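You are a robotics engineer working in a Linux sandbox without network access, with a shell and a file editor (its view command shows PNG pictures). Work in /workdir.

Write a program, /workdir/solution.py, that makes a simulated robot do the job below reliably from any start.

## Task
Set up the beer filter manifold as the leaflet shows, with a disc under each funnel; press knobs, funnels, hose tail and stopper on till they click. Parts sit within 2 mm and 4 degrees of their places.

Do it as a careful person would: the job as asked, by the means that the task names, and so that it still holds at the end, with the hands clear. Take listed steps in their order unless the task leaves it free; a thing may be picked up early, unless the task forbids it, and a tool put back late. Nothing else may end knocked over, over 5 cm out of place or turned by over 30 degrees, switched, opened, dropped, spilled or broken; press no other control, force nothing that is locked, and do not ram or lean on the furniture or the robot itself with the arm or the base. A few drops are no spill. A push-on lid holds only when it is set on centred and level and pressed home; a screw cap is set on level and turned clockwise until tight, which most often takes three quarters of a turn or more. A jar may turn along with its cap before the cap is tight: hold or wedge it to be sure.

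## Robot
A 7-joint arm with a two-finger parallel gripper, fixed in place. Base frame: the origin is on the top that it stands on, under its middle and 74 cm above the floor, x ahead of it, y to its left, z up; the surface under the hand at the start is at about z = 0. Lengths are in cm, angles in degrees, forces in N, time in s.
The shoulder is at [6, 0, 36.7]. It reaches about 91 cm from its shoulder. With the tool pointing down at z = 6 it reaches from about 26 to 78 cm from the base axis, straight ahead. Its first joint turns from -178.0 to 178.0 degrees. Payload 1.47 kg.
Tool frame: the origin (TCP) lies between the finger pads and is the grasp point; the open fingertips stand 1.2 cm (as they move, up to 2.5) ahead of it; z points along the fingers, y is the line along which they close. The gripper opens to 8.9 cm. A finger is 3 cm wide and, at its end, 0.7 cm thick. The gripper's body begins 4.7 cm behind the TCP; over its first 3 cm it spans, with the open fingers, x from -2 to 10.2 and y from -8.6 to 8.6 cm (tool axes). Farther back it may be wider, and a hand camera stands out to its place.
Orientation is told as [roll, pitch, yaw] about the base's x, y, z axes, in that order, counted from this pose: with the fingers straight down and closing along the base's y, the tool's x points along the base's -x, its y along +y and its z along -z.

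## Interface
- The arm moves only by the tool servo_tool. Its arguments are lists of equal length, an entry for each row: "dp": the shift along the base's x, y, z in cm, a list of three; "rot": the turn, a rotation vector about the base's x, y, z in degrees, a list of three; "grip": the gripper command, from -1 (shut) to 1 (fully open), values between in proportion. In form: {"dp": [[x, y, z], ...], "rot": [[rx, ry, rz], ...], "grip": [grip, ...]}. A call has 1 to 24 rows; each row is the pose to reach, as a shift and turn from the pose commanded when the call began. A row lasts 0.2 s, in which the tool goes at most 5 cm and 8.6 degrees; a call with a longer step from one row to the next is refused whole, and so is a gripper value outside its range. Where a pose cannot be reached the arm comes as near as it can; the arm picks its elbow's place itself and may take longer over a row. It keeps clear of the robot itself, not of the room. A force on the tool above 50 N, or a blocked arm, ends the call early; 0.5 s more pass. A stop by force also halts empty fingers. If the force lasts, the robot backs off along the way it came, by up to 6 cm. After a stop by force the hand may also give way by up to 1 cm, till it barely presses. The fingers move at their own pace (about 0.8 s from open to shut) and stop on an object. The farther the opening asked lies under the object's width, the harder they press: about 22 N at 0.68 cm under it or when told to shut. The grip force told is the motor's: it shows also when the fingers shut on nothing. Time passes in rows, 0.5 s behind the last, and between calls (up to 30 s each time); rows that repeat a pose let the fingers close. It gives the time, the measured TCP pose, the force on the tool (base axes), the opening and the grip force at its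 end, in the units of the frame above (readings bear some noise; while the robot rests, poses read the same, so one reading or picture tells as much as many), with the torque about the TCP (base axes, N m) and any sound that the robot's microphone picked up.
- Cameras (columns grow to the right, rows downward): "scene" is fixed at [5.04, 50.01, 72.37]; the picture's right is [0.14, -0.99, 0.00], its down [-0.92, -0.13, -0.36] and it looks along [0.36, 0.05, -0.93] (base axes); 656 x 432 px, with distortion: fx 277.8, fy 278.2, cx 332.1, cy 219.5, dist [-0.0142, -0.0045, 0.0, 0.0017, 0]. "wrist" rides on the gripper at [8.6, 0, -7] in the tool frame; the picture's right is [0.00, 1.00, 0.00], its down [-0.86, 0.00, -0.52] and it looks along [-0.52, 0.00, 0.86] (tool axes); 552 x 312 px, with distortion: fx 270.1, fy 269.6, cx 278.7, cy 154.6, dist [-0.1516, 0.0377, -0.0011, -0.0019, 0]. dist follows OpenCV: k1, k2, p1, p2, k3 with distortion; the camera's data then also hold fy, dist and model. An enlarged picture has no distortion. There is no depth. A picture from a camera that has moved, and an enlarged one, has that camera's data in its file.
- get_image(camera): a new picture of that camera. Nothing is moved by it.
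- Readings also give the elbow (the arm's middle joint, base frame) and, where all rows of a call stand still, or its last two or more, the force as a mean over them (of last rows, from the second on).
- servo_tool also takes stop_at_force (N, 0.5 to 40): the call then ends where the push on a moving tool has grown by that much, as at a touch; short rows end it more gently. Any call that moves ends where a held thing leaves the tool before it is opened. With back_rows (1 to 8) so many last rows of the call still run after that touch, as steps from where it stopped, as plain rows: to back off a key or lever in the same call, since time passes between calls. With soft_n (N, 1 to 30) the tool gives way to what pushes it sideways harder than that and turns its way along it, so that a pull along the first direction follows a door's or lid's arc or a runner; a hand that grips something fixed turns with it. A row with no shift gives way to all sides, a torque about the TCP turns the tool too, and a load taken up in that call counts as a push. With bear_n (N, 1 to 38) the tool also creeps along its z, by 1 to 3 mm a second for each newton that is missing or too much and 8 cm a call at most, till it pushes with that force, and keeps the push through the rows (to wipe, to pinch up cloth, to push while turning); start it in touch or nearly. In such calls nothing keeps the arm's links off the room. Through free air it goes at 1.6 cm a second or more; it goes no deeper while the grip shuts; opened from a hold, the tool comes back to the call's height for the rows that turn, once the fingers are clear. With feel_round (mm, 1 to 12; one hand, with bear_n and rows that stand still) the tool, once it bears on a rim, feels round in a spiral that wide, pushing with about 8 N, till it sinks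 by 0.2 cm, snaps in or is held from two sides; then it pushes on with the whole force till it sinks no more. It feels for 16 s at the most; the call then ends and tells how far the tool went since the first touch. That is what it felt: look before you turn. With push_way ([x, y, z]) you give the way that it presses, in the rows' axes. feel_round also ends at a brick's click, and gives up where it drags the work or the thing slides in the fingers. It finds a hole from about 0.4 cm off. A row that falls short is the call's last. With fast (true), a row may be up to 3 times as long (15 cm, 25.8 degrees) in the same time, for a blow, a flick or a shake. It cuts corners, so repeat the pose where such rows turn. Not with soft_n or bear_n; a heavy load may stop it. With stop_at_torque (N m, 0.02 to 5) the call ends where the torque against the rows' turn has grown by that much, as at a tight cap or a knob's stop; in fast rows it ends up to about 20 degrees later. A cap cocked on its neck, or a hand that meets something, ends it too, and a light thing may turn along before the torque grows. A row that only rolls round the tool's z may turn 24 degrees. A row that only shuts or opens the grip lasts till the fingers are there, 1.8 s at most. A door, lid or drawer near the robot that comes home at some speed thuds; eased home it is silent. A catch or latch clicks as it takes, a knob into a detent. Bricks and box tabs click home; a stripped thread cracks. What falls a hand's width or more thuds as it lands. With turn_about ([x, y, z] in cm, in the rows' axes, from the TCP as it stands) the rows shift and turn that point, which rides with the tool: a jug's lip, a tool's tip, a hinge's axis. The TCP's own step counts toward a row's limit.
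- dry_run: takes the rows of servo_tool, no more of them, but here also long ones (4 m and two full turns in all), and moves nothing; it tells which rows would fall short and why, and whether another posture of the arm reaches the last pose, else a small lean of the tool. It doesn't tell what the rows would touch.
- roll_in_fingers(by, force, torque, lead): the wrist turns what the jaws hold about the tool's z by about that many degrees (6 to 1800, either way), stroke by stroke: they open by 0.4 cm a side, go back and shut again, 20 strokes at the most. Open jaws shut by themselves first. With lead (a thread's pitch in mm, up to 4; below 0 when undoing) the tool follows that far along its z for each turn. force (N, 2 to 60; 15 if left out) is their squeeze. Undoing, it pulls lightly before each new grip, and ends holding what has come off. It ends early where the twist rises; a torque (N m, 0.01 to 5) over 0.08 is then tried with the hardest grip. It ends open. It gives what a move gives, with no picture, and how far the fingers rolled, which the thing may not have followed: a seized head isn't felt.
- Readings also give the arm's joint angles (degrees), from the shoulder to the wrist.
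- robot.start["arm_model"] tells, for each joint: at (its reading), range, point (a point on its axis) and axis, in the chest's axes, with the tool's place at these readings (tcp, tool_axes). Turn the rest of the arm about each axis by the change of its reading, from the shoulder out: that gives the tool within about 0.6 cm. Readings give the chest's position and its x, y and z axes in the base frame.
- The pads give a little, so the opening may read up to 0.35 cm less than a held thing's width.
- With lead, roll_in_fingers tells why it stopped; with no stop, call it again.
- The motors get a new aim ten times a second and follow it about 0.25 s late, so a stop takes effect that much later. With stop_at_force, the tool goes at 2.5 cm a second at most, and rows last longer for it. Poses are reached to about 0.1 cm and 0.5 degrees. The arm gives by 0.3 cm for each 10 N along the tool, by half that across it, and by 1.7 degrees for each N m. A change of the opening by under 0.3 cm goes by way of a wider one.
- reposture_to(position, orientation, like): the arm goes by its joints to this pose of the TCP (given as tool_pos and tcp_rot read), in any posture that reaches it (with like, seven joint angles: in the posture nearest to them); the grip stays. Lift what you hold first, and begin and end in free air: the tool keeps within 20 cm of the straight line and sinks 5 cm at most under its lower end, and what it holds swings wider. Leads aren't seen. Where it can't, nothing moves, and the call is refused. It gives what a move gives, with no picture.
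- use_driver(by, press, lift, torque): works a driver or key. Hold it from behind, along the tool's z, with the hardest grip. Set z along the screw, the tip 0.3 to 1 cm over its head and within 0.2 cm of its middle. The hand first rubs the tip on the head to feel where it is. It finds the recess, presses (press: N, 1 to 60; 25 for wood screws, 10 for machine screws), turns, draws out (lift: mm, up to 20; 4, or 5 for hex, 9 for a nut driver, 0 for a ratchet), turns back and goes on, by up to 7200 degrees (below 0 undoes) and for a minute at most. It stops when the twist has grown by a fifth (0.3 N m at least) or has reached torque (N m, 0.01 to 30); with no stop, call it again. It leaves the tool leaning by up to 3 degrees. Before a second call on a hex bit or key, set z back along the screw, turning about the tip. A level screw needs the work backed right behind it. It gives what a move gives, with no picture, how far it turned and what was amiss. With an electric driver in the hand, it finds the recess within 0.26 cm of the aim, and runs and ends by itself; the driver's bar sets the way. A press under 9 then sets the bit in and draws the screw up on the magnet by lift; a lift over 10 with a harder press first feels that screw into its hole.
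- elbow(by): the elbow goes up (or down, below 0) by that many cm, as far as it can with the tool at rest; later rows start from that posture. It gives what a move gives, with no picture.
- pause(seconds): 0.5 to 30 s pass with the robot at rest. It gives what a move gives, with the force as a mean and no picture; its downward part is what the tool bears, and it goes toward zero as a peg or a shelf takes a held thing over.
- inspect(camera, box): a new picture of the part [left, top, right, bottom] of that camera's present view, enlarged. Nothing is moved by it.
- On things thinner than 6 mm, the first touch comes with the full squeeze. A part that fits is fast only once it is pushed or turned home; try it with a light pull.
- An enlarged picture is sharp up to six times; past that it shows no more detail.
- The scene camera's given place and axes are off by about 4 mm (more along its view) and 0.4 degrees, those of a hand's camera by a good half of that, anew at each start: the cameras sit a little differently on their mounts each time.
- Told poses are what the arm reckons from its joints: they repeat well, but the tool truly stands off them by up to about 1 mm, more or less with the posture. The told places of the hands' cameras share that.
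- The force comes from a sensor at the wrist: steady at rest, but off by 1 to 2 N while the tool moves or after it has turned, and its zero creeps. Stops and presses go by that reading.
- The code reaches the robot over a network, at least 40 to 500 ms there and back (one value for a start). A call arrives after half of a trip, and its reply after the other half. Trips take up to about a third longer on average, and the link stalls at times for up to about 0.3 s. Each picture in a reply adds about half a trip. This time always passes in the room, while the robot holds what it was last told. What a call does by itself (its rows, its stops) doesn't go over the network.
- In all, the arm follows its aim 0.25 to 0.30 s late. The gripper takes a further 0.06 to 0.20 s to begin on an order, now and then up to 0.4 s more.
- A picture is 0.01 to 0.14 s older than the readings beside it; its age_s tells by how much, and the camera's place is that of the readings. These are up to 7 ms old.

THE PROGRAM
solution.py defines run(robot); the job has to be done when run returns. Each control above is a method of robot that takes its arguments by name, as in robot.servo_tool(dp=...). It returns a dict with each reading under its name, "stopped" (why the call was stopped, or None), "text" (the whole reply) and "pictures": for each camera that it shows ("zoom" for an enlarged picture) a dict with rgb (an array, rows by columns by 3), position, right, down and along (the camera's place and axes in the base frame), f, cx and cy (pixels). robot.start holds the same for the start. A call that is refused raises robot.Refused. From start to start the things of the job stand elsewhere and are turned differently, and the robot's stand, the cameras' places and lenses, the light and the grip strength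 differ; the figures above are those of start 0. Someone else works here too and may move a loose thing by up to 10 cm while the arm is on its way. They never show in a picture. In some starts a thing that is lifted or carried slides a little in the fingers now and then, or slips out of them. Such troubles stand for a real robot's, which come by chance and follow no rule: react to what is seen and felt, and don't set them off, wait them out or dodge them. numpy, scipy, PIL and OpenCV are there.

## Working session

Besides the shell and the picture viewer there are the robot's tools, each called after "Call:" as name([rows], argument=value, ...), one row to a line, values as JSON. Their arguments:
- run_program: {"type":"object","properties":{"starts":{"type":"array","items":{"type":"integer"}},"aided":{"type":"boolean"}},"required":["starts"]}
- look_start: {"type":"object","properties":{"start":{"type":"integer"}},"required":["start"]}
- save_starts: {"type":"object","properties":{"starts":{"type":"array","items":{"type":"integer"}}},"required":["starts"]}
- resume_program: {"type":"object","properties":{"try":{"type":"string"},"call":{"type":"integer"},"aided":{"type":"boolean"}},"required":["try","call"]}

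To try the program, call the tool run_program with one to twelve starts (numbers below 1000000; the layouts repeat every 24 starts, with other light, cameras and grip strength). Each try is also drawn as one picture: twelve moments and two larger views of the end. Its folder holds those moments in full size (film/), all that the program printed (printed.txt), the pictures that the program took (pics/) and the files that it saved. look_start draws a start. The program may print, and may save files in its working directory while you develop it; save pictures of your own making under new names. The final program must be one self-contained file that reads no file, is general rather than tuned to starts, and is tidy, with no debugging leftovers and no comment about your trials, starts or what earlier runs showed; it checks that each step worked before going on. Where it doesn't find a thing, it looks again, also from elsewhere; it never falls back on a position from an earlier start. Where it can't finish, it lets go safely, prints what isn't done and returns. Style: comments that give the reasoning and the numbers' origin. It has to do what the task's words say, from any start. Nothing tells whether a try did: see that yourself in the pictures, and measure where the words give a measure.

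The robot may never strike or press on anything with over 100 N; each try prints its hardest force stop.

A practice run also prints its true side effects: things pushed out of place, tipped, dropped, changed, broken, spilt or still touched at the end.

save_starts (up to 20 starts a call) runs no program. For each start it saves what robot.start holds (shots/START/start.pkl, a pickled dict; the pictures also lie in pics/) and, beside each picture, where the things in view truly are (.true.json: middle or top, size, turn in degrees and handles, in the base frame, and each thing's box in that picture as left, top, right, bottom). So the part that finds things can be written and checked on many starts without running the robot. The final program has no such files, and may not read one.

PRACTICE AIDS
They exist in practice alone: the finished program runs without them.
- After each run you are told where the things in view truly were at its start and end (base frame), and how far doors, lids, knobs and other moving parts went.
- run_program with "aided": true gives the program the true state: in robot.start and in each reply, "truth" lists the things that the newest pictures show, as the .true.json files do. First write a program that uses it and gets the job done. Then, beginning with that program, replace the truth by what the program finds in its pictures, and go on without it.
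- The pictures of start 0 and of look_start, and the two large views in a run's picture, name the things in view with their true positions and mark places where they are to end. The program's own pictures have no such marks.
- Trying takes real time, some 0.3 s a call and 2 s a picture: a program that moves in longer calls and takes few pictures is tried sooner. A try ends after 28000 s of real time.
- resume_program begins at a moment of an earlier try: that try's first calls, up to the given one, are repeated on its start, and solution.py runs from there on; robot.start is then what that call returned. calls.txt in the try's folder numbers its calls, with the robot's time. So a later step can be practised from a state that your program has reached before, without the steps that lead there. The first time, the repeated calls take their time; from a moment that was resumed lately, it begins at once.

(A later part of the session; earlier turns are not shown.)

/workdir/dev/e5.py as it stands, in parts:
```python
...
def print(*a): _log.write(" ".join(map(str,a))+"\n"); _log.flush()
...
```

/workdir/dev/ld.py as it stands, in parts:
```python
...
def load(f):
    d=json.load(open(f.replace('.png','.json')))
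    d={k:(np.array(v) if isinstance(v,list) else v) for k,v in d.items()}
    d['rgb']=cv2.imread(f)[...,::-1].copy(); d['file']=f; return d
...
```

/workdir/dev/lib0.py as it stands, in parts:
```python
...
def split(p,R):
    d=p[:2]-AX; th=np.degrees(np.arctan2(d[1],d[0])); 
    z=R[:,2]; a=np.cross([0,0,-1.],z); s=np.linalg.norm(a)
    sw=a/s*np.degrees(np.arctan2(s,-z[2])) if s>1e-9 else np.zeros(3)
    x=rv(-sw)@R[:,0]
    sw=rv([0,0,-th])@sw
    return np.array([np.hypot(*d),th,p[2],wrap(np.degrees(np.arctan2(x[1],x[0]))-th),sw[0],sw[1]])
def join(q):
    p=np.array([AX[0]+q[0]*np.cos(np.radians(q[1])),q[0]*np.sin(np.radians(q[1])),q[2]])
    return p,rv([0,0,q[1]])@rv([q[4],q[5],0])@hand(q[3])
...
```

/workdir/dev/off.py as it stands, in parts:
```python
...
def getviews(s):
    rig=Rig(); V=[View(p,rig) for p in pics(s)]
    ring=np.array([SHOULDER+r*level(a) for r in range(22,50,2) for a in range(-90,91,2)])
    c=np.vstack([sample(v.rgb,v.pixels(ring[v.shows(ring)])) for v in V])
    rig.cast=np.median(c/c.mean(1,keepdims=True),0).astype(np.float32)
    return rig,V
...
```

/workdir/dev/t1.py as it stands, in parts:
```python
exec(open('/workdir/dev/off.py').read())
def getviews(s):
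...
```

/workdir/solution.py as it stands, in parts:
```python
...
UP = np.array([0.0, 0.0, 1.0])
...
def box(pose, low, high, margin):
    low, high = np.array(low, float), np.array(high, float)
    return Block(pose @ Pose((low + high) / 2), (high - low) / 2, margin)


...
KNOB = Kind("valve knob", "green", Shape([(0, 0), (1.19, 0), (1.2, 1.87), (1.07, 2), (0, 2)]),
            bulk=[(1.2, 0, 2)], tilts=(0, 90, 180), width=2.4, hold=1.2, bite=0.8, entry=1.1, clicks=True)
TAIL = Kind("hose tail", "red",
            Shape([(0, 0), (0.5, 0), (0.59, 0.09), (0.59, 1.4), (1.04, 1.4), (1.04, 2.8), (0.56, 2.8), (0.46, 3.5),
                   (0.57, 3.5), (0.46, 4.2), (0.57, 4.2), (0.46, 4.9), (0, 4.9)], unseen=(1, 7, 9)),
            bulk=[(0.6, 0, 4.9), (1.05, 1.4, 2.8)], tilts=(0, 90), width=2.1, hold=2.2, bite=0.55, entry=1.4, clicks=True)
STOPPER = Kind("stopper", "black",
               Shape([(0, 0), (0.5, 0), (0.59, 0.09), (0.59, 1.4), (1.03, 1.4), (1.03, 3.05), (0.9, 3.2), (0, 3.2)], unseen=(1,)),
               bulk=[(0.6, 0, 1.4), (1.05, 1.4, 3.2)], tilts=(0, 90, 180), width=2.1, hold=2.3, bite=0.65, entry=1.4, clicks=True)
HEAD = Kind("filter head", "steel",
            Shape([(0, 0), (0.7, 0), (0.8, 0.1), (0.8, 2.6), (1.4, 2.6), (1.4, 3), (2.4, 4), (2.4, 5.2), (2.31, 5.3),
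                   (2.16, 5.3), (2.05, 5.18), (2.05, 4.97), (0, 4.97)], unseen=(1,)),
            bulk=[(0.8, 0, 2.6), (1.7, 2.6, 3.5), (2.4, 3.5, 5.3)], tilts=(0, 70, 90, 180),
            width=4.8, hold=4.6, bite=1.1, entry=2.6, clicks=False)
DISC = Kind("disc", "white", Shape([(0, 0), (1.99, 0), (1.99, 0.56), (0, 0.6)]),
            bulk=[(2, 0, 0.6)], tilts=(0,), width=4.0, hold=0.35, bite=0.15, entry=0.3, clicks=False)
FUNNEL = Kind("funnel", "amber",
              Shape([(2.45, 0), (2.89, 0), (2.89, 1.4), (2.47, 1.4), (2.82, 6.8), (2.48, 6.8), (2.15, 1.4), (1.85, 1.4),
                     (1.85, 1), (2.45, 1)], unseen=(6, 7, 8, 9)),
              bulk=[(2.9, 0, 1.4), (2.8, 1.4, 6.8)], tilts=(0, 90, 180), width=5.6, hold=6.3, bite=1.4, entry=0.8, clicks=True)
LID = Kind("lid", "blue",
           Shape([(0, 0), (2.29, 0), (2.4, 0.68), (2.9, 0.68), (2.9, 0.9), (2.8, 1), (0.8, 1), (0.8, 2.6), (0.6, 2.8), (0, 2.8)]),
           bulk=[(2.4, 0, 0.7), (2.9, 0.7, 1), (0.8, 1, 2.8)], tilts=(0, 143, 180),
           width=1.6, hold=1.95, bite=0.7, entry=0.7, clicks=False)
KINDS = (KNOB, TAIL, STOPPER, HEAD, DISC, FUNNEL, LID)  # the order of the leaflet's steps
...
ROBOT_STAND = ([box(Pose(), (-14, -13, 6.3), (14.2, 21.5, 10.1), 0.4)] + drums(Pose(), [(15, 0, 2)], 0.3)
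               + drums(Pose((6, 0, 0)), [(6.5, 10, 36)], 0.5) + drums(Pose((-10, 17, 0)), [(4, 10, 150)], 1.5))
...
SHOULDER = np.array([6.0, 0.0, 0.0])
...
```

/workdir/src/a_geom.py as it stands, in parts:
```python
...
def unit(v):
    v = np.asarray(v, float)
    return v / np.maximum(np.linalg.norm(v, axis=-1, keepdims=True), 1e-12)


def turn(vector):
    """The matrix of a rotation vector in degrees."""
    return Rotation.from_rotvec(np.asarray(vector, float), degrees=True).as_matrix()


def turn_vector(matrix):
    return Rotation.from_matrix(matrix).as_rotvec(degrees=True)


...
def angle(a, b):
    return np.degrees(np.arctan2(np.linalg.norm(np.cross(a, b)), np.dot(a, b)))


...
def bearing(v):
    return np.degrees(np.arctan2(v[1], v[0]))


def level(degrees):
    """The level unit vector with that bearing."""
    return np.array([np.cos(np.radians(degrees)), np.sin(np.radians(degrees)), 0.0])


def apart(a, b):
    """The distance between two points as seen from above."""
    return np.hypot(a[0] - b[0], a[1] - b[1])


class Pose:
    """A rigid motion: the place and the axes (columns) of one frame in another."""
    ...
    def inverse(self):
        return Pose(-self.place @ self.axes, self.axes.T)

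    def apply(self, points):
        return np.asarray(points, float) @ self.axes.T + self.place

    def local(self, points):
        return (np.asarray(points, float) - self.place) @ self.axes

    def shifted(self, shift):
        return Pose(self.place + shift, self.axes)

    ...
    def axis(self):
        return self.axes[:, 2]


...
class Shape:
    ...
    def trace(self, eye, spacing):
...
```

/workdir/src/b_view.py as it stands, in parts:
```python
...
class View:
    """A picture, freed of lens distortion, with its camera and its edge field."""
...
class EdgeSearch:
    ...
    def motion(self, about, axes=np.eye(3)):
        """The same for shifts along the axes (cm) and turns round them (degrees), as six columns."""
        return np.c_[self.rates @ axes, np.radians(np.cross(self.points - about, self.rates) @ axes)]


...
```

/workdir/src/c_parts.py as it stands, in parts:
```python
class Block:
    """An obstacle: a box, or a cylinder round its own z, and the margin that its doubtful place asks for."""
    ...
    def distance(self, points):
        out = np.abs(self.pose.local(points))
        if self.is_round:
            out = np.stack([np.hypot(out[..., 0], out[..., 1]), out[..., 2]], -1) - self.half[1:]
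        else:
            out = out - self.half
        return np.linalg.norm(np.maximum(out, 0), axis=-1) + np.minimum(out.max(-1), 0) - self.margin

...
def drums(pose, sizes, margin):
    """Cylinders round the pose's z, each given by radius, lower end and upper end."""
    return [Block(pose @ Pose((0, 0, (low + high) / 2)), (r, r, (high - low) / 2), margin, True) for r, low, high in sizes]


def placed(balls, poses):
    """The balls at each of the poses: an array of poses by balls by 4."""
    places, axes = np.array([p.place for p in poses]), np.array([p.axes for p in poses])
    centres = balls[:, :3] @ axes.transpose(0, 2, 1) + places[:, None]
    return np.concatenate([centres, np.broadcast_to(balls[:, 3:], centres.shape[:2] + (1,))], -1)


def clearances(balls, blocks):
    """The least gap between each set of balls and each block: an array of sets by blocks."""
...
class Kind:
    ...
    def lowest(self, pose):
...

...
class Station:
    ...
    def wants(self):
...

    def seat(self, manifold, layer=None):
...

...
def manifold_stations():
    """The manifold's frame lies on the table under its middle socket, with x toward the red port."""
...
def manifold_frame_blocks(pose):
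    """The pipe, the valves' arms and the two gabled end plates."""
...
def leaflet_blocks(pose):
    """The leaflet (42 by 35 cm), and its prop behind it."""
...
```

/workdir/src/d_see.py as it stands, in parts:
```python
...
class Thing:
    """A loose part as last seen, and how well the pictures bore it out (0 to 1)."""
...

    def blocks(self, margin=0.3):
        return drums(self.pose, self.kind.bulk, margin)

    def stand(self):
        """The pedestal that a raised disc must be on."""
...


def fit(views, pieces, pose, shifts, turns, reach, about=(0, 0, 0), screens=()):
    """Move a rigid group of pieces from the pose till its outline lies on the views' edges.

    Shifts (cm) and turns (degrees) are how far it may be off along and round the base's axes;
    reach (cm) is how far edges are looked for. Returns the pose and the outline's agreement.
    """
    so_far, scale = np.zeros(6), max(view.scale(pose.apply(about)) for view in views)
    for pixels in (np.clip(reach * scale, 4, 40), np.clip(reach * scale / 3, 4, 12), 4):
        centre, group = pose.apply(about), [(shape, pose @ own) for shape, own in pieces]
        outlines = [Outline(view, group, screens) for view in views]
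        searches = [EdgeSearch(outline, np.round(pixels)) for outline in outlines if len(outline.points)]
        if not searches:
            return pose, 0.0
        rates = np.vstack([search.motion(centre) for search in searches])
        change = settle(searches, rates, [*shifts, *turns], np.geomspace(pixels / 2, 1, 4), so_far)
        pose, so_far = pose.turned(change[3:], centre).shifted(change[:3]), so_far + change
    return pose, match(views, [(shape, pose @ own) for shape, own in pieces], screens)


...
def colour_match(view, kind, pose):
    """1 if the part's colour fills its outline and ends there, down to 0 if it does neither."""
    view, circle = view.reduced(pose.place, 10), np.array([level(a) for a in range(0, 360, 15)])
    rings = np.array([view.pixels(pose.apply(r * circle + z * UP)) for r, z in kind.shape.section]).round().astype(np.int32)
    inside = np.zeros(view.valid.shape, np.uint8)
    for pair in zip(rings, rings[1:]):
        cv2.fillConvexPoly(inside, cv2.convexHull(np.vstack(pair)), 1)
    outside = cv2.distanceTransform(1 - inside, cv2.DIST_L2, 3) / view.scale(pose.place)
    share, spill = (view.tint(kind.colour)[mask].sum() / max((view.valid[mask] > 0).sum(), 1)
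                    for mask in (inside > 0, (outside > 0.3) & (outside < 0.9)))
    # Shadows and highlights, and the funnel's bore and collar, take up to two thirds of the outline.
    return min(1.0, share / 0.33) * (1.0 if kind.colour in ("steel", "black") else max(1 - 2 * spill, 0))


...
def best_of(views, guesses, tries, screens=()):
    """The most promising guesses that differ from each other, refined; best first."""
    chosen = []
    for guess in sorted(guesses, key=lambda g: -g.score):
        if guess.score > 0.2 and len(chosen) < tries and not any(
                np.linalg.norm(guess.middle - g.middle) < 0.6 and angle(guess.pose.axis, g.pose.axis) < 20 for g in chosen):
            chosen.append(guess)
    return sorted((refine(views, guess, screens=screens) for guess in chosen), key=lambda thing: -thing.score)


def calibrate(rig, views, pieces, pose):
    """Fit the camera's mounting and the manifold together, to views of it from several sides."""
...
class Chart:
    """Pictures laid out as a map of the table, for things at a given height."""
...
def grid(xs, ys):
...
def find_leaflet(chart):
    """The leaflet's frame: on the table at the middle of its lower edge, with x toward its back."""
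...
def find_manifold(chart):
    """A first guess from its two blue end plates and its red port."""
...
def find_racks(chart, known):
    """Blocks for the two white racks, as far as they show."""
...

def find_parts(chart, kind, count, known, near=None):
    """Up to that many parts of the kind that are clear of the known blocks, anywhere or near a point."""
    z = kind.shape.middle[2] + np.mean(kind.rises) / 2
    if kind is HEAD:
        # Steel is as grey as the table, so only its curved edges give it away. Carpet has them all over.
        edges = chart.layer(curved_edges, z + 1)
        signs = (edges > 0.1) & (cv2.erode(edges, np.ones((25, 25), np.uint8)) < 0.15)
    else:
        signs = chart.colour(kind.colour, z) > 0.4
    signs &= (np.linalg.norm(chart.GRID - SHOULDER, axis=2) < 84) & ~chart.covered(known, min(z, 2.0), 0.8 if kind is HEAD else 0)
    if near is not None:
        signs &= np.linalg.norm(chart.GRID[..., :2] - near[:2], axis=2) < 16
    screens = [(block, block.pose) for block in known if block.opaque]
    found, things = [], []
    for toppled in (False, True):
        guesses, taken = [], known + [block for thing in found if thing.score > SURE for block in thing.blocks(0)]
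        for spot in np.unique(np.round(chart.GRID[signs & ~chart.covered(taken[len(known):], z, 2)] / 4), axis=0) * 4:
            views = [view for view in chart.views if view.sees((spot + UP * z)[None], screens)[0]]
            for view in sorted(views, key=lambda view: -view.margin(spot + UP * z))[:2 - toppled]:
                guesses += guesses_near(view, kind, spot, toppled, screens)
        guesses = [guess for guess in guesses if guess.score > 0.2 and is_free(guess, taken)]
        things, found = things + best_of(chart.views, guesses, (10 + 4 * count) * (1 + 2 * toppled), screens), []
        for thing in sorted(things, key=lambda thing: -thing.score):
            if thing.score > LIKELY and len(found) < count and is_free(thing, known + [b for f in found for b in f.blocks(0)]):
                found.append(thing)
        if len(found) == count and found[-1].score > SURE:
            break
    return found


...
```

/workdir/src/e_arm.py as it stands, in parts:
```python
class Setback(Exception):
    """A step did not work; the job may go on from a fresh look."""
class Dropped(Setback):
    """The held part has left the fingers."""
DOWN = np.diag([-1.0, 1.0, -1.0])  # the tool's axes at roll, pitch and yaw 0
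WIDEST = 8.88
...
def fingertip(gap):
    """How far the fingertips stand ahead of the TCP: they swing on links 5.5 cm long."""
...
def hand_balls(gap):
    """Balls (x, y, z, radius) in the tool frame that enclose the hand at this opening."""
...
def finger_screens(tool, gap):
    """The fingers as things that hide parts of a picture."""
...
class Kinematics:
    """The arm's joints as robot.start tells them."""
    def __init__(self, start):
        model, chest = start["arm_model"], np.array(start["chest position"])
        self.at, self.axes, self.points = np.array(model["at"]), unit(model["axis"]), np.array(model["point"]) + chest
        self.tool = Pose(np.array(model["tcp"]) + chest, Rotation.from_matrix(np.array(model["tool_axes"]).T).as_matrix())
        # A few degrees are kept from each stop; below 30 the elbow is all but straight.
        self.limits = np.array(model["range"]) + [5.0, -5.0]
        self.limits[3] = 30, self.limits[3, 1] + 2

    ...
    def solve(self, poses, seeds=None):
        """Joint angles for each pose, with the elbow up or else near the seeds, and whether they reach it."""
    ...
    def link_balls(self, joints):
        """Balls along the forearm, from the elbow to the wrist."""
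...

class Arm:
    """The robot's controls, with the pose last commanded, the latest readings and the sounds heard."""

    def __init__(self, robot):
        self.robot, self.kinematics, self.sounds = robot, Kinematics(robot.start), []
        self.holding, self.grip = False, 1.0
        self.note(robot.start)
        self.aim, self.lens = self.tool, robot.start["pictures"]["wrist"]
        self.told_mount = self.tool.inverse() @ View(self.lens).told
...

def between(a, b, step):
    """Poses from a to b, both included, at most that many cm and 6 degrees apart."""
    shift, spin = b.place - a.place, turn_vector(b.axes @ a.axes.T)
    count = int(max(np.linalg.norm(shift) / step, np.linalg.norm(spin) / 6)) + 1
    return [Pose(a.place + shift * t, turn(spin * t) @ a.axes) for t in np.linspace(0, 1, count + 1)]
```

```bash
cd /workdir; python - <<'E'
import pickle
d=pickle.load(open('shots/0/start.pkl','rb')); print(d['arm_model']['range']); print(d['text'][:300])
s=open('src/d_see.py').read()
s=s.replace("signs = (edges > 0.1) & (cv2.erode(edges, np.ones((25, 25), np.uint8)) < 0.15)","carpet = cv2.dilate(cv2.erode(edges, np.ones((19, 19), np.uint8)), np.ones((29, 29), np.uint8))\n        signs = (edges > 0.1) & (carpet < 0.3)")
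s=s.replace("def find_parts(chart, kind, count, known, near=None):\n    \"\"\"Up to that many parts of the kind that are clear of the known blocks, anywhere or near a point.\"\"\"",
"def find_parts(chart, kind, count, known, near=None, doubted=()):\n    \"\"\"Up to that many parts of the kind that are clear of the known blocks, anywhere or near a point.\n\n    Doubted things are those that a closer look did not bear out; their like ranks lower.\n    \"\"\"")
s=s.replace("""        things, found = things + best_of(chart.views, guesses, (10 + 4 * count) * (1 + 2 * toppled), screens), []
""","""        for thing in best_of(chart.views, guesses, (10 + 4 * count) * (1 + 2 * toppled), screens):
            things.append(Thing(kind, thing.pose, thing.score * 0.75 ** sum(thing.is_like(other, 1.2) for other in doubted)))
        found = []
""")
s=s.replace("""not any(
                np.linalg.norm(guess.middle - g.middle) < 0.6 and angle(guess.pose.axis, g.pose.axis) < 20 for g in chosen):""","not any(guess.is_like(other, 0.6) for other in chosen):")
s=s.replace('''    def blocks(self, margin=0.3):''','''    def is_like(self, other, within):
        return np.linalg.norm(self.middle - other.middle) < within and angle(self.pose.axis, other.pose.axis) < 20

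    def blocks(self, margin=0.3):''')
s=s.replace("def fit(views, pieces, pose, shifts, turns, reach, about=(0, 0, 0), screens=()):","def fit(views, pieces, pose, shifts, turns, reach, about=(0, 0, 0), screens=(), axes=np.eye(3)):")
s=s.replace("along and round the base's axes;","along and round the axes;").replace("search.motion(centre) for","search.motion(centre, axes) for").replace("pose.turned(change[3:], centre).shifted(change[:3])","pose.turned(axes @ change[3:], centre).shifted(axes @ change[:3])")
s=s.replace('''    return min(1.0, share / 0.33) * (1.0 if kind.colour in ("steel", "black") else max(1 - 2 * spill, 0))
''','''    return min(1.0, share / 0.33) * (1.0 if kind.colour in ("steel", "black") else max(1 - 2 * spill, 0))
''')
open('src/d_see.py','w').write(s)

s=open('src/e_arm.py').read()
a=s.index('class Arm:')
s=s[:a]+'''def between(a, b, step):
    """Poses from a to b, both included, at most that many cm and 6 degrees apart."""
    shift, spin = b.place - a.place, turn_vector(b.axes @ a.axes.T)
    count = int(max(np.linalg.norm(shift) / step, np.linalg.norm(spin) / 6)) + 1
    return [Pose(a.place + shift * t, turn(spin * t) @ a.axes) for t in np.linspace(0, 1, count + 1)]


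class Arm:
    """The robot's controls, with the pose last commanded, the latest readings and the sounds heard."""

    def __init__(self, robot):
        self.robot, self.kinematics, self.rig, self.sounds = robot, Kinematics(robot.start), Rig(), []
        self.grip, self.load = 1.0, None
        self.note(robot.start)
        self.aim, self.lens = self.tool, robot.start["pictures"]["wrist"]
        self.mount = self.tool.inverse() @ View(self.lens, self.rig).told

    def note(self, reading):
        if "tool_pos" in reading:
            self.tool = Pose(reading["tool_pos"], Rotation.from_euler("xyz", reading["tcp_rot"], degrees=True).as_matrix() @ DOWN)
            self.joints, self.force = np.array(reading["joint angles"]), np.array(reading["contact_force"])
            self.gap = reading["finger_gap"]
        self.sounds += re.findall(r"snap|click|pop", " ".join(re.findall(r"heard:.*", reading["text"])))
        return reading

    def run(self, control, aim, **arguments):
        """Make a call that should end with the tool commanded to the aim; True if it ran to its end."""
        try:
            stopped = self.note(getattr(self.robot, control)(**arguments))["stopped"]
        except self.robot.Refused as refusal:
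            raise Setback(f"a move was refused: {refusal}") from refusal
        self.aim = self.tool if stopped or aim is None else aim
        if self.load and self.gap < self.load.width - 0.7:
            self.load = None
            raise Dropped("it slipped out of the fingers")
        return not stopped

    def rows(self, poses, **options):
        for first in range(0, len(poses), 24):
            batch = poses[first:first + 24]
            if not self.run("servo_tool", batch[-1], **self.offsets(batch), **options):
                return False
        return True

    def offsets(self, poses):
        return dict(dp=[(p.place - self.aim.place).tolist() for p in poses], grip=[self.grip] * len(poses),
                    rot=[turn_vector(p.axes @ self.aim.axes.T).tolist() for p in poses])

    def line(self, goal, step=2.0, **options):
        """Go straight to the goal, by that many cm a row; True if nothing stopped the tool."""
        return self.rows(between(self.aim, goal, step)[1:], **options)

    def shift(self, by, step=2.0, **options):
        return self.line(self.aim.shifted(by), step, **options)

    def trim(self, goal, within=0.04):
        """Work off what the motors leave between the told pose and a goal close by."""
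        for _ in range(3):
            miss, twist = goal.place - self.tool.place, turn_vector(goal.axes @ self.tool.axes.T)
            if np.linalg.norm(miss) < within and np.linalg.norm(twist) < 0.5:
                break
            self.line(self.aim.turned(twist, self.aim.place).shifted(miss), 0.5)

    def can_reach(self, goal):
        poses = between(self.aim, goal, 4)[1:]
        return "fall short" not in self.note(self.robot.dry_run(**self.offsets(poses)))["text"]

    def open_to(self, gap):
        self.grip = float(np.clip(2 * gap / WIDEST - 1, -1, 1))
        self.rows([self.aim])

    def by_joints(self, joints, pose):
        turned = Rotation.from_matrix(pose.axes @ DOWN).as_euler("xyz", degrees=True)
        return self.run("reposture_to", pose, position=pose.place.tolist(), orientation=turned.tolist(), like=joints.tolist())

    def camera(self, tool=None):
        return (tool or self.tool) @ self.mount @ self.rig.error

    def enlarged(self, corners):
        picture = self.note(self.robot.inspect(camera="wrist", box=[int(c) for c in corners]))["pictures"]["zoom"]
        return View(picture, self.rig, finger_screens(self.tool, self.gap))

    def close_view(self, points, room):
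        """An enlarged picture of the points, with that much room (cm) round each."""
        lens, size = self.lens, np.array(self.lens["rgb"].shape[1::-1])
        around = (np.reshape(points, (-1, 1, 3)) + room * np.vstack([np.eye(3), -np.eye(3)])).reshape(-1, 3)
        seen = self.camera().local(around)
        seen = np.c_[np.clip(seen[:, :2] / np.maximum(seen[:, 2:], 1), -1.3, 1.3), np.ones(len(seen))]
        matrix = np.array([[lens["f"], 0, lens["cx"]], [0, lens["fy"], lens["cy"]], [0, 0, 1]])
        pixels = cv2.projectPoints(seen, np.zeros(3), np.zeros(3), matrix, np.array(lens["dist"], float))[0][:, 0]
        # The picture keeps the camera's proportions, and is sharp up to six times.
        half = size / 2 * np.clip((np.ptp(pixels, axis=0) / size).max(), 1 / 5, 1)
        middle = np.clip((pixels.min(0) + pixels.max(0)) / 2, half, size - half)
        return self.enlarged([*(middle - half), *(middle + half)])
'''
open('src/e_arm.py','w').write(s)
E
cat > src/f_plan.py <<'E'
TABLE = box(Pose(), (-200, -200, -10), (200, 200, 0), 0)
ROOM = 1.3  # how much wider than a part the fingers open for it
LEANS = (0, 12, -12, 25, -25, 40, -40, 55, -55, 70, -70, 90, -90)


class Grasp:
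    """A way to hold a part: the tool's pose in the part's frame, the width between the pads, and its worth."""

    def __init__(self, kind, tool, width, worth):
        self.kind, self.tool, self.width, self.worth = kind, tool, width, worth

    def hand(self):
        return np.vstack([hand_balls(self.width), hand_balls(self.width + ROOM)])

    def balls(self):
        """The held part, in the tool's frame."""
        return placed(self.kind.balls(), [self.tool.inverse()])[0]


def upright_frame(pose):
    """The same place and axis, turned about that axis so that its y is level."""
    return Pose(pose.place, turn(UP * bearing(pose.axis)) @ turn([0, angle(pose.axis, UP), 0]))


def grasps(kind, ends):
    """For each lean of the fingers against the part's axis, the firmest grasp that fits at both ends of the trip.

    An end is the part's pose there, the blocks that are there whichever way the hand is turned, and the gap to keep.
    """
    found = []
    for (rank, (width, low, high)), lean in itertools.product(enumerate(kind.grips), LEANS):
        axes, tip = hand((0, 0, 0), 0, lean).axes, fingertip(width)
        # Where on the pad (3 cm wide) the middle of the gripped stretch comes: x, and the depth from the tip.
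        spots = np.array(grid(np.arange(-1.2, 1.3, 0.3) if lean else [0], np.arange(-0.5, 1.6, 0.07)))
        stretch = spots[:, None] + np.outer(np.linspace(low - high, high - low, 21) / 2, axes[2, [0, 2]] * [1, -1])
        depths = np.minimum(1.5 - np.abs(stretch[..., 0]), stretch[..., 1])
        firmness = np.clip(depths / 0.5, 0, 1).mean(1) * (high - low)
        tools = [Pose(UP * (low + high) / 2 - axes @ [x, 0, tip - depth], axes) for x, depth in spots]
        balls = Grasp(kind, None, width, 0).hand()
        spare = clearances(placed(hand_balls(width + 0.4), tools), drums(Pose(), kind.bulk, 0)).min(1) + 0.2
        for pose, blocks, gap in ends:
            spare = np.minimum(spare, np.max([clearances(placed(balls, [frame @ tool for tool in tools]), blocks).min(1) - gap
                                              for frame in (upright_frame(pose) @ Pose(axes=turn(UP * a)) for a in (0, 180))], axis=0))
        worth = np.sqrt(firmness) + 0.3 * np.minimum(spare, 0.3) - 0.03 * np.abs(spots[:, 0])
        worth[(spare < 0) | (firmness < min(0.25, (high - low) / 5))] = -np.inf
        if np.isfinite(worth.max()):
            found.append(Grasp(kind, tools[worth.argmax()], width, worth.max() - 0.5 * rank))
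    return found


def backed(tool, distance):
    """The tool drawn back from a grasp, between its own way and straight up, with the part between the fingers' planes."""
    return tool.shifted(distance * unit(UP - tool.axes[:, 1] * tool.axes[2, 1] - tool.axis))


class Stance:
    """Where the tool is when it takes or leaves a part, the joints to arrive with above it, and its worth."""

    def __init__(self, tool, joints, worth):
        self.tool, self.joints, self.worth = tool, joints, worth


class Planner:
    """Chooses poses and ways that the arm reaches and that keep clear of the blocks."""

    def __init__(self, arm):
        self.arm, self.kinematics, self.failed = arm, arm.kinematics, []

    def best(self, ways, balls, blocks, least, merits=0.0):
        """Of the ways (each a list of tool poses, ending where the arm arrives), the stance with most room."""
        if not ways:
            return None
        gaps = clearances(placed(balls, [pose for way in ways for pose in way]), blocks).min(1).reshape(len(ways), -1).min(1)
        worth = 0.5 * np.minimum(gaps, 1) + 0.08 * np.minimum(gaps, 4) + merits
        worth -= [sum(np.linalg.norm(way[0].place - tool.place) < 2 and np.trace(way[0].axes.T @ tool.axes) > 2.8
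                      for tool in self.failed) for way in ways]
        chosen = np.flatnonzero(gaps > least)
        if not len(chosen):
            return None
        joints, reached = self.kinematics.solve([ways[i][-1] for i in chosen])
        deepest, also = self.kinematics.solve([ways[i][0] for i in chosen], joints)
        forearm = clearances(self.kinematics.link_balls(deepest), [b for b in blocks if b not in ROBOT_STAND] + [TABLE]).min(1)
        stops = np.min([np.minimum(q - self.kinematics.limits[:, 0], self.kinematics.limits[:, 1] - q) for q in (joints, deepest)], (0, 2))
        worth = worth[chosen] + 0.02 * np.minimum(stops, 15) - np.abs(joints - self.arm.joints).sum(1) / 2500 - np.abs(joints[:, 2]) / 300
        worth[~reached | ~also | (forearm < 0.5) | (np.abs(deepest - joints).max(1) > 40)] = -np.inf
        i = worth.argmax()
        return Stance(ways[chosen[i]][0], joints[i], worth[i]) if np.isfinite(worth[i]) else None

    def stance(self, pose, grasp, blocks, taking):
        """The best turn of the hand round the part's axis, to take the part from that pose or to bring it there."""
        tools = [upright_frame(pose) @ Pose(axes=turn(UP * a)) @ grasp.tool for a in range(0, 360, 10)]
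        tools = [tool for tool in tools if tool.axis[2] < 0.05 and abs(tool.axes[2, 1]) < 0.36]
        rises = [[tool.shifted(UP * up) for up in (0, 1.5, 3.5, 6)] for tool in tools]
        ways = [way + [backed(way[0], far) for far in (2, 4.5, 7)] for way in rises]
        ways = [way + [backed(way[0], LOOK_BACK) if taking else way[0].shifted(UP * (grasp.kind.entry + HOVER))] for way in ways]
        merits = np.array([-0.5 * (angle(tool.axis, -UP) / 60) ** 1.5 - 1.5 * abs(tool.axes[2, 1]) for tool in tools])
        return self.best(ways, grasp.hand(), blocks + [Block(TABLE.pose, TABLE.half, -1.0)], 0.0, merits)

    def trip(self, thing, goal, seat_blocks, short, blocks):
        """The best grasp, with its stances at both ends, to bring the part to the goal or that much short of it."""
        goal, best = goal.shifted(UP * short), None
        options = grasps(thing.kind, [(thing.pose, [TABLE], 0.2), (goal, seat_blocks + [TABLE], 0.1)])
        for grasp in options:
            pick = self.stance(thing.pose, grasp, blocks + seat_blocks, True)
            place = pick and self.stance(goal, grasp, blocks, False)
            if place and (best is None or grasp.worth + pick.worth + place.worth > best[0]):
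                best = grasp.worth + pick.worth + place.worth, grasp, pick, place
                # Straight down with a finger's width of room at both ends can't be bettered by much.
                if grasp is options[0] and thing.tilt < 5 and min(pick.worth, place.worth) > 0.7:
                    break
        return best

    def viewpoint(self, point, distance, heading, blocks, leans=(18, 5, 30)):
        """A stance from which the point shows above the fingers, with the camera as near the heading as may be."""
        ways, merits = [], []
        for swerve, lean, far in itertools.product(range(-180, 180, 20), leans, (distance, distance + 8)):
            tool = hand((0, 0, 0), heading + swerve, lean)
            camera = self.arm.camera(tool)
            sight = far * camera.axes @ unit([0, -0.2, 1])
            hidden = any(block.distance(point - np.outer(np.linspace(0.3, 1, 15), sight)).min() < 1 for block in blocks if block.opaque)
            ways.append([tool.shifted(point - sight - camera.place)])
            merits.append(-abs(swerve) / 100 - abs(lean - leans[0]) / 100 - (far - distance) / 30 - 3 * hidden)
        return self.best(ways, self.swept(), blocks + [TABLE], 3.0, np.array(merits))

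    def swept(self):
        balls = hand_balls(max(self.arm.gap, 0))
        return np.vstack([balls, self.arm.load.balls()]) if self.arm.load else balls

    def room_along(self, corners, blocks):
        """The room at each step of a way that runs straight, in joint angles, from corner to corner."""
        joints = np.vstack([np.linspace(a, b, int((np.abs(b - a) / JOINT_STEPS).max()) + 2) for a, b in zip(corners, corners[1:])])
        poses = self.kinematics.poses(joints)
        room = clearances(placed(self.swept(), poses), blocks + [TABLE]).min(1)
        forearm = clearances(self.kinematics.link_balls(joints), [b for b in blocks if b not in ROBOT_STAND] + [TABLE]).min(1)
        places = np.array([pose.place for pose in poses])
        # Close to either end there is only as much room as the end itself has.
        wanted = np.min([np.full(len(room), 3.0)] + [
            room[end] - 0.3 + 0.25 * np.linalg.norm(places - places[end], axis=1) for end in (0, -1)], axis=0)
        return min((room - wanted).min(), (forearm - min(1, forearm[0], forearm[-1]) + 0.3).min())

    def way(self, goal, joints, blocks):
        """Joint angles of the corners of the lowest clear way from here to the goal."""
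        start, best = self.arm.joints, (-np.inf, None)
        for height in (0, 13, 18, 24, 31, 38, 45):
            for inward in (False, True):
                ends = [Pose([*end.place[:2], max(end.place[2], height)], end.axes) for end in (self.arm.tool, goal)]
                if inward:
                    radii = [apart(end.place, SHOULDER) for end in ends]
                    ends = [end.shifted(level(bearing(end.place - SHOULDER)) * (np.clip(r, 36, 46) - r)) for end, r in zip(ends, radii)]
                tops, reached = self.kinematics.solve(ends, np.array([start, joints]))
                corners = [start, *[top for top, end in zip(tops, (start, joints)) if np.abs(top - end).max() > 1], joints]
                spare = self.room_along(corners, blocks) if reached.all() else -np.inf
                if spare >= 0:
                    return corners
                best = max(best, (spare, corners), key=lambda pair: pair[0])
        if best[0] < -1.5:
            raise Setback("there is no clear way")
        return best[1]

    def travel(self, goal, joints, blocks):
        corners = self.way(goal, joints, blocks)
        for a, b in zip(corners, corners[1:]):
            # In short pieces, so that the arm's own way between them keeps to the one that was checked.
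            for step in np.linspace(a, b, int((np.abs(b - a) / JOINT_STEPS).max() / 22) + 2)[1:]:
                last = b is joints and np.allclose(step, b)
                if not self.arm.by_joints(step, goal if last else self.kinematics.poses(step[None])[0]):
                    raise Setback("the arm was stopped on its way")


JOINT_STEPS = np.array([2, 2, 2, 2, 4, 4, 6.0])  # degrees by which each joint moves the hand some 2 cm
LOOK_BACK = 10.0  # from this far behind a grasp, the part shows in the middle of the picture
HOVER = 3.0  # the height over a seat's rim from which it is measured
E
cat > dev/t6.py <<'E'
exec(open('/workdir/dev/off.py').read())
for _f in ('e_arm','f_plan'): exec(compile(open(f'/workdir/src/{_f}.py').read(),_f,'exec'))
import pickle
class R: pass
for s in map(int,sys.argv[1:]):
    r=R(); r.start=pickle.load(open(f'shots/{s}/start.pkl','rb')); A=Arm(r); P=Planner(A)
    cf=f'dev/w{s}.pkl'
    if not os.path.exists(cf):
        rig,V=getviews(s); ch=Chart(V); L=find_leaflet(ch); M=find_manifold(ch); st=manifold_stations()
        pieces=[p for x in st for p in x.pieces(Pose())]
        M,sc=fit(V,pieces,M,[1,1,.01],[.01,.01,2],0.8); M=calibrate(rig,V,pieces,M)
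        known=ROBOT_STAND+leaflet_blocks(L)+manifold_frame_blocks(M)+[b for x in st for b in x.blocks(M)]
        Rk=find_racks(ch,known); known+=Rk; TH=[]
        for kind,n in ((FUNNEL,3),(LID,3),(DISC,3),(KNOB,3),(TAIL,1),(HEAD,3),(STOPPER,1)):
            for f in find_parts(ch,kind,n,known): known+=f.blocks()+f.stand(); TH.append((KINDS.index(kind),f.pose))
        pickle.dump((L,M,Rk,TH),open(cf,'wb'))
    L,M,Rk,TH=pickle.load(open(cf,'rb')); st=manifold_stations()
    TH=[Thing(KINDS[k],p,1) for k,p in TH]; fixed=ROBOT_STAND+leaflet_blocks(L)+Rk+[b for t in TH for b in t.stand()]
    out=[]
    for kind in KINDS:
        for th in sorted([t for t in TH if t.kind is kind],key=lambda t:-t.tilt):
            x=[x for x in st if x.wants() is kind][0]; t0=time.time()
            blocks=fixed+manifold_frame_blocks(M)+[b for y in st if y is not x for b in y.blocks(M)]+[b for t in TH if t is not th for b in t.blocks()]
            tr=P.trip(th,x.seat(M),x.blocks(M),0.3 if kind is DISC else 0,blocks)
            if tr:
                w,g,pk,pl=tr; tip=g.tool.apply([0,0,fingertip(g.width)])
                out.append('%s t%d a%d tip(%.1f,%.2f) w%.1f/%.1f/%.1f %.0fs'%(kind.name[-4:],th.tilt,angle(g.tool.axis,-UP)*np.sign(g.tool.axis[0]),tip[0],tip[2],g.worth,pk.worth,pl.worth,time.time()-t0))
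            else: out.append('%s t%d NONE %s'%(kind.name,th.tilt,th.middle.round(0)))
            TH.remove(th); x.filled+=1
    print(s,' | '.join(o for i,o in enumerate(out) if s==0 or ' a0 ' not in o or 'w0.' in o.split('/',1)[1][:0] or float(o.split('/')[1])<.6),flush=True)
E
export OMP_NUM_THREADS=1 OPENBLAS_NUM_THREADS=1; (python dev/t6.py 0 1 2 3 5 6 > dev/o1.txt 2>&1 &  python dev/t6.py 4 7 8 9 10 11 > dev/o2.txt 2>&1; wait); cat dev/o1.txt dev/o2.txt
```

```text
[[-175.0, 175.0], [-116.0, 118.0], [-175.0, 175.0], [-3.0, 181.0], [-175.0, 175.0], [-95.0, 178.0], [-175.0, 175.0]]
t: 0.0
tool_pos: [41.27, 33.87, 34.13]
tcp_rot: [0.0, 0.0, 0.0]
contact_force: [0.0, 0.0, 0.0]
torque: [0.0, 0.0, 0.0]
finger_gap: 8.88
grip_force: 0.0
joint angles: [36.7, 3.2, 7.4, 110.8, -0.4, 66.0, -135.8]
elbow: [11.08, 4.6, 65.7]
chest position: [-0.0, 0.01, 36.71]
chest axes: [[1.0, 0.0, 0.0]
0 knob t0 a0 tip(0.0,0.12) w1.2/0.8/0.6 3s | knob t0 a25 tip(1.0,0.83) w1.1/0.7/0.6 3s | knob t0 a12 tip(1.0,0.46) w1.2/0.8/0.7 3s | tail t0 a0 tip(0.0,1.55) w1.0/0.9/0.5 4s | pper t0 a25 tip(0.2,1.75) w1.1/0.6/0.5 4s | head t0 a-12 tip(-0.2,3.47) w1.2/0.5/0.8 3s | head t0 a0 tip(0.0,3.45) w1.2/1.0/1.0 1s | head t0 a0 tip(0.0,3.45) w1.2/1.1/0.9 1s | disc t0 a12 tip(1.2,0.49) w0.3/0.4/0.9 2s | disc t0 a-12 tip(-1.2,0.49) w0.3/0.2/1.0 2s | disc t0 a-12 tip(-1.2,0.49) w0.3/0.3/1.0 2s | nnel t0 a0 tip(0.0,4.27) w1.5/1.1/0.9 1s | nnel t0 a0 tip(0.0,4.27) w1.5/1.1/1.0 1s | nnel t0 a0 tip(0.0,4.27) w1.5/1.1/1.0 1s | lid t0 a0 tip(0.0,0.88) w1.2/0.9/0.9 2s | lid t0 a0 tip(0.0,0.88) w1.2/0.9/1.1 2s | lid t0 a0 tip(0.0,0.88) w1.2/0.9/1.1 2s
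1 knob t0 a-12 tip(-1.0,0.53) w1.1/0.2/0.6 3s | knob t0 a-25 tip(-1.1,0.64) w1.2/0.6/0.5 4s | knob t0 a-12 tip(-1.0,0.39) w1.2/0.8/0.4 4s | tail t0 a25 tip(0.4,1.86) w0.9/0.8/0.6 4s | head t0 a12 tip(0.2,3.47) w1.2/0.3/0.9 4s | disc t0 a0 tip(0.0,0.24) w0.4/0.5/1.1 1s | disc t0 a12 tip(1.2,0.49) w0.3/0.5/1.0 2s | disc t0 a0 tip(0.0,0.24) w0.4/0.5/0.8 2s | lid t0 a-12 tip(-1.1,1.16) w1.2/0.6/1.0 7s
2 knob t0 a-12 tip(-1.1,0.26) w1.2/0.8/0.3 2s | tail t0 a-25 tip(-0.4,1.86) w0.9/0.6/0.6 3s | pper t0 a25 tip(0.2,1.75) w1.1/0.7/0.7 3s | head t0 a-12 tip(-0.2,3.47) w1.2/0.3/0.8 3s | disc t0 a0 tip(0.0,0.24) w0.4/0.5/1.0 1s | disc t0 a0 tip(0.0,0.24) w0.4/0.5/1.0 1s | disc t0 a12 tip(1.2,0.49) w0.3/0.4/0.9 1s
3 knob t0 a-12 tip(-1.1,0.26) w1.2/0.8/0.4 3s | knob t0 a-25 tip(-1.1,0.77) w1.1/0.5/0.5 2s | knob t0 a-12 tip(-1.0,0.53) w1.1/-0.1/0.7 2s | tail t0 a25 tip(0.4,1.86) w0.9/0.8/0.7 2s | pper t0 a-25 tip(-0.2,1.75) w1.1/0.7/0.6 3s | head t75 a-40 tip(-0.7,3.83) w1.2/0.3/0.7 2s | head t0 a12 tip(0.2,3.47) w1.2/1.0/0.9 3s | disc t0 a0 tip(0.0,0.24) w0.4/0.5/0.9 1s | disc t0 a0 tip(0.0,0.24) w0.4/0.5/1.1 1s | disc t0 a0 tip(0.0,0.24) w0.4/0.5/1.1 1s
5 knob t0 a-12 tip(-1.1,0.33) w1.2/0.7/0.4 2s | knob t0 a-12 tip(-1.0,0.39) w1.2/0.8/0.4 2s | knob t0 a-12 tip(-1.0,0.39) w1.2/0.8/0.4 2s | pper t0 a12 tip(0.1,1.58) w1.1/0.7/0.4 3s | disc t0 a0 tip(0.0,0.24) w0.4/0.4/1.0 1s | disc t0 a0 tip(0.0,0.24) w0.4/0.5/0.9 1s | disc t0 a0 tip(0.0,0.24) w0.4/0.5/0.9 1s
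6 knob t0 a12 tip(1.0,0.46) w1.2/0.8/0.5 2s | knob t0 a-25 tip(-1.1,0.77) w1.1/0.7/0.4 2s | knob t0 a-25 tip(-1.1,0.64) w1.2/0.6/0.3 2s | hose tail t87 NONE [ 32. -28.   1.] | head t0 a12 tip(0.2,3.47) w1.2/0.9/0.8 3s | head t0 a12 tip(0.2,3.47) w1.2/0.9/0.7 4s | disc t0 a0 tip(0.0,0.24) w0.4/0.4/0.9 2s | disc t0 a0 tip(0.0,0.24) w0.4/0.5/0.7 2s | disc t0 a0 tip(0.0,0.24) w0.4/0.5/0.7 1s
4 knob t0 a-12 tip(-1.0,0.46) w1.2/0.8/0.4 4s | knob t0 a-25 tip(-1.1,0.64) w1.2/0.7/0.5 4s | tail t0 a25 tip(0.4,1.86) w0.9/0.8/0.6 4s | head t70 a40 tip(0.7,3.83) w1.2/0.4/0.6 3s | head t0 a12 tip(0.2,3.47) w1.2/1.0/0.8 4s | disc t0 a0 tip(0.0,0.24) w0.4/0.5/1.1 2s | disc t0 a0 tip(0.0,0.24) w0.4/0.5/0.9 2s | disc t0 a0 tip(0.0,0.24) w0.4/0.5/0.8 2s
7 knob t0 a-25 tip(-1.1,0.64) w1.2/0.6/0.3 2s | hose tail t89 NONE [ 53. -12.   1.] | head t0 a12 tip(0.2,3.47) w1.2/1.0/0.7 3s | disc t0 a0 tip(0.0,0.24) w0.4/0.5/1.0 1s | disc t0 a0 tip(0.0,0.24) w0.4/0.5/0.9 1s | disc t0 a12 tip(1.2,0.49) w0.3/0.4/0.7 1s | nnel t0 a12 tip(0.3,4.30) w1.5/0.9/1.0 2s | nnel t0 a12 tip(0.3,4.30) w1.5/1.0/0.8 3s | lid t0 a-12 tip(-1.1,1.16) w1.2/0.8/0.8 3s
8 disc t0 a0 tip(0.0,0.24) w0.4/0.5/1.1 1s | disc t0 a0 tip(0.0,0.24) w0.4/0.5/1.1 1s | disc t0 a0 tip(0.0,0.24) w0.4/0.5/1.1 1s | lid t0 a-12 tip(-1.1,1.16) w1.2/0.7/1.0 5s
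9 knob t0 a12 tip(1.0,0.39) w1.2/0.7/0.5 2s | knob t0 a-25 tip(-1.1,0.77) w1.1/0.6/0.5 2s | tail t0 a-25 tip(-0.4,1.86) w0.9/0.8/0.5 3s | pper t0 a25 tip(0.2,1.75) w1.1/0.7/0.6 3s | head t0 a12 tip(0.2,3.47) w1.2/0.9/0.7 3s | disc t0 a0 tip(0.0,0.24) w0.4/0.4/1.0 1s | disc t0 a0 tip(0.0,0.24) w0.4/0.4/0.9 1s | disc t0 a0 tip(0.0,0.24) w0.4/0.4/0.8 1s
10 knob t0 a-12 tip(-1.0,0.39) w1.2/0.7/0.5 2s | knob t0 a-12 tip(-1.0,0.53) w1.1/0.8/0.4 3s | knob t0 a-12 tip(-0.8,0.19) w1.2/0.8/0.3 3s | head t0 a-12 tip(-0.2,3.47) w1.2/0.3/0.9 2s | disc t0 a0 tip(0.0,0.24) w0.4/0.5/1.0 1s | disc t0 a0 tip(0.0,0.24) w0.4/0.5/0.9 1s | disc t0 a0 tip(0.0,0.24) w0.4/0.5/0.9 1s
11 knob t0 a-12 tip(-1.1,0.33) w1.2/0.7/0.4 3s | knob t0 a-25 tip(-1.1,0.64) w1.2/0.6/0.3 3s | tail t0 a25 tip(0.4,1.86) w0.9/0.7/0.4 3s | head t0 a12 tip(0.2,3.47) w1.2/0.9/0.7 3s | disc t0 a0 tip(0.0,0.24) w0.4/0.4/1.0 1s | disc t0 a0 tip(0.0,0.24) w0.4/0.5/0.9 1s | disc t0 a0 tip(0.0,0.24) w0.4/0.5/0.7 1s | lid t0 a-40 tip(-1.1,1.90) w1.2/-0.1/0.7 4s
```

```bash
cd /workdir; cat > dev/t7.py <<'E'
exec(open('/workdir/dev/off.py').read())
for _f in ('e_arm','f_plan'): exec(compile(open(f'/workdir/src/{_f}.py').read(),_f,'exec'))
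import pickle
class R: pass
for s,kind in ((6,TAIL),(7,TAIL),(3,HEAD),(4,HEAD)):
    r=R(); r.start=pickle.load(open(f'shots/{s}/start.pkl','rb')); A=Arm(r); P=Planner(A)
    L,M,Rk,TH=pickle.load(open(f'dev/w{s}.pkl','rb')); st=manifold_stations()
    TH=[Thing(KINDS[k],p,1) for k,p in TH]; fixed=ROBOT_STAND+leaflet_blocks(L)+Rk+[b for t in TH for b in t.stand()]
    for x in st[:3]: x.filled=1
    th=[t for t in TH if t.kind is kind and t.tilt>20][0]; x=[x for x in st if x.wants() is kind][0]
    print(s,th.pose.place.round(2),th.pose.axis.round(2),round(kind.lowest(th.pose),2))
    blocks=fixed+manifold_frame_blocks(M)+[b for y in st if y is not x for b in y.blocks(M)]+[b for t in TH if t is not th for b in t.blocks()]
    for short in (0,0.6):
      goal=x.seat(M).shifted(UP*short)
      for g in grasps(kind,[(th.pose,[TABLE],0.2),(goal,x.blocks(M)+[TABLE],0.1)]):
        pk=P.stance(th.pose,g,blocks,True); pl=P.stance(goal,g,blocks,False); tip=g.tool.apply([0,0,fingertip(g.width)])
        print('  ',short,'a%d tip(%.1f,%.2f) w%.2f'%(angle(g.tool.axis,-UP)*np.sign(g.tool.axis[0]),tip[0],tip[2],g.worth),*[k and (round(k.worth,2),k.joints.round().astype(int).tolist()) for k in (pk,pl)])
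      if kind is HEAD: break
E
python dev/t7.py | sed 's/np.float64//g'
```

```text
6 [ 34.35 -28.13   1.07] [-0.99 -0.14  0.04] 0.09
   0 a-25 tip(0.6,1.35) w0.85 None ((0.26), [-3, -14, 0, 172, -50, 33, -44])
   0 a-40 tip(0.3,1.56) w0.79 None ((0.09), [1, 10, 0, 146, -25, 61, -16])
   0 a55 tip(-0.3,1.57) w0.59 None None
   0 a-55 tip(0.3,1.57) w0.59 None None
   0 a70 tip(0.5,3.18) w0.62 None ((-0.3), [-55, 33, 3, 128, 28, 86, -169])
   0 a-70 tip(-0.5,3.18) w0.62 None ((-0.26), [-66, 25, 0, 144, 46, 78, 8])
   0 a89 tip(0.8,3.30) w0.88 None ((-0.96), [-49, 55, 6, 104, 18, 109, -169])
   0.6 a-25 tip(0.5,0.97) w1.07 None ((0.39), [-2, -9, 0, 166, -38, 40, -36])
   0.6 a-40 tip(0.2,0.99) w1.00 None ((0.13), [11, -1, 0, 162, -49, 50, -23])
   0.6 a55 tip(0.1,1.66) w0.92 None ((-0.44), [8, 22, -2, 135, -25, 75, 167])
   0.6 a-55 tip(-0.1,1.66) w0.92 None ((-0.09), [6, 22, 0, 135, -26, 75, -12])
   0.6 a70 tip(0.5,2.55) w0.96 None ((-0.32), [-55, 33, 3, 128, 28, 86, -169])
   0.6 a-70 tip(-0.5,2.55) w0.96 None ((-0.26), [-66, 25, 0, 144, 46, 78, 8])
   0.6 a89 tip(0.7,2.70) w1.17 None ((-0.96), [-49, 55, 6, 104, 18, 109, -169])
7 [ 50.58 -12.7    1.15] [0.95 0.31 0.  ] 0.12
   0 a-25 tip(0.6,1.35) w0.85 None ((0.27), [33, -18, 0, 173, -29, 44, -28])
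   0 a-40 tip(0.3,1.56) w0.79 None ((0.09), [17, 7, 0, 150, -6, 63, -4])
   0 a55 tip(-0.3,1.57) w0.59 None None
   0 a-55 tip(0.3,1.57) w0.59 None None
   0 a70 tip(0.4,2.93) w0.50 None None
   0 a-70 tip(-0.4,2.93) w0.50 None ((-0.38), [13, 34, 0, 125, -2, 91, -1])
   0 a89 tip(0.8,3.30) w0.88 None ((-1.02), [-28, 50, 9, 118, 13, 101, -170])
   0.6 a-25 tip(0.4,0.90) w1.08 None ((0.35), [30, -16, 0, 171, -25, 46, -24])
   0.6 a-40 tip(0.2,0.99) w1.00 None ((0.11), [35, 2, 0, 157, -22, 59, -12])
   0.6 a55 tip(0.1,1.66) w0.92 None None
   0.6 a-55 tip(-0.1,1.66) w0.92 None ((-0.11), [18, 21, 0, 137, -6, 77, -3])
   0.6 a70 tip(0.5,2.57) w0.86 None None
   0.6 a-70 tip(-0.5,2.57) w0.86 None ((-0.25), [-16, 30, 0, 132, 17, 87, 5])
   0.6 a89 tip(0.8,2.70) w1.17 None ((-1.02), [-28, 50, 9, 118, 13, 101, -170])
3 [ 20.48 -40.33   1.28] [ 0.88 -0.4   0.25] -0.04
   0 a-12 tip(-0.2,3.47) w1.21 None ((0.93), [-17, -13, 0, 158, 2, 46, 5])
   0 a-25 tip(-0.5,3.62) w1.21 ((0.03), [-52, 61, 0, 63, -21, 102, 157]) ((0.86), [-18, -1, 0, 147, 3, 60, 4])
   0 a40 tip(0.7,3.83) w1.21 ((-0.57), [-61, 56, 0, 68, -10, 94, -45]) ((0.53), [7, 1, 0, 150, -33, 63, 155])
   0 a-40 tip(-0.7,3.83) w1.21 ((0.31), [-58, 48, 0, 80, -13, 86, 146]) ((0.68), [-30, 9, 0, 138, 16, 71, 14])
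   0 a55 tip(0.7,4.11) w1.21 ((0.5), [-60, 30, 0, 109, -14, 59, -26]) ((0.26), [10, 16, 0, 136, -30, 79, 164])
   0 a-55 tip(-0.7,4.11) w1.21 ((0.49), [-63, 35, 0, 100, -7, 67, 141]) ((0.49), [6, 19, 0, 131, -25, 82, -15])
   0 a70 tip(0.7,4.37) w1.21 ((0.65), [-65, 19, 0, 125, -6, 40, -36]) ((0.02), [15, 30, -2, 125, -30, 91, 166])
   0 a-70 tip(-0.7,4.37) w1.21 ((0.67), [-65, 19, 0, 125, -6, 40, 144]) ((0.22), [5, 35, 0, 116, -21, 98, -11])
   0 a89 tip(0.6,4.62) w1.21 ((0.72), [-68, 12, 0, 141, 31, 19, -73]) ((-0.75), [20, 48, -4, 112, -30, 106, 168])
4 [ 24.85 -12.83   1.16] [ 0.93 -0.17  0.34] 0.24
   0 a0 tip(0.0,4.00) w0.99 None ((0.98), [44, -14, 0, 161, 0, 34, 44])
   0 a-12 tip(-0.2,3.47) w1.21 ((-0.83), [-16, 42, 0, 105, -9, 92, -164]) ((0.91), [39, -7, 0, 154, 13, 42, 38])
   0 a25 tip(-0.1,3.37) w1.19 None ((0.75), [58, -1, 0, 147, -25, 52, 146])
   0 a-25 tip(-0.5,3.62) w1.21 ((-0.26), [-25, 29, 0, 118, -7, 78, 162]) ((0.84), [32, -1, 0, 147, 25, 53, 33])
   0 a40 tip(0.7,3.83) w1.21 ((0.39), [-24, 12, 0, 137, -8, 60, -8]) ((0.66), [68, -5, 0, 157, -56, 50, 143])
   0 a-40 tip(-0.7,3.83) w1.21 ((0.13), [-29, 15, 0, 134, -4, 62, 158]) ((0.7), [23, 6, 0, 142, 35, 63, 28])
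   0 a55 tip(0.7,4.11) w1.21 ((0.54), [-27, -2, 0, 154, -6, 43, -11]) ((0.29), [77, 10, 0, 146, -52, 68, 157])
   0 a-55 tip(-0.7,4.11) w1.21 ((0.43), [-33, 1, 0, 150, 2, 47, 151]) ((0.53), [17, 18, 0, 133, 38, 77, 21])
   0 a70 tip(0.7,4.37) w1.21 ((0.45), [-30, -15, 0, 169, 0, 26, -20]) ((0.01), [77, 30, 0, 125, -40, 89, 163])
   0 a-70 tip(-0.7,4.37) w1.21 ((0.51), [-30, -15, 0, 169, 0, 26, 160]) ((0.25), [6, 23, 0, 138, 51, 81, 16])
   0 a89 tip(0.6,4.62) w1.21 None ((-0.55), [33, 66, 12, 73, -2, 131, -170])
```

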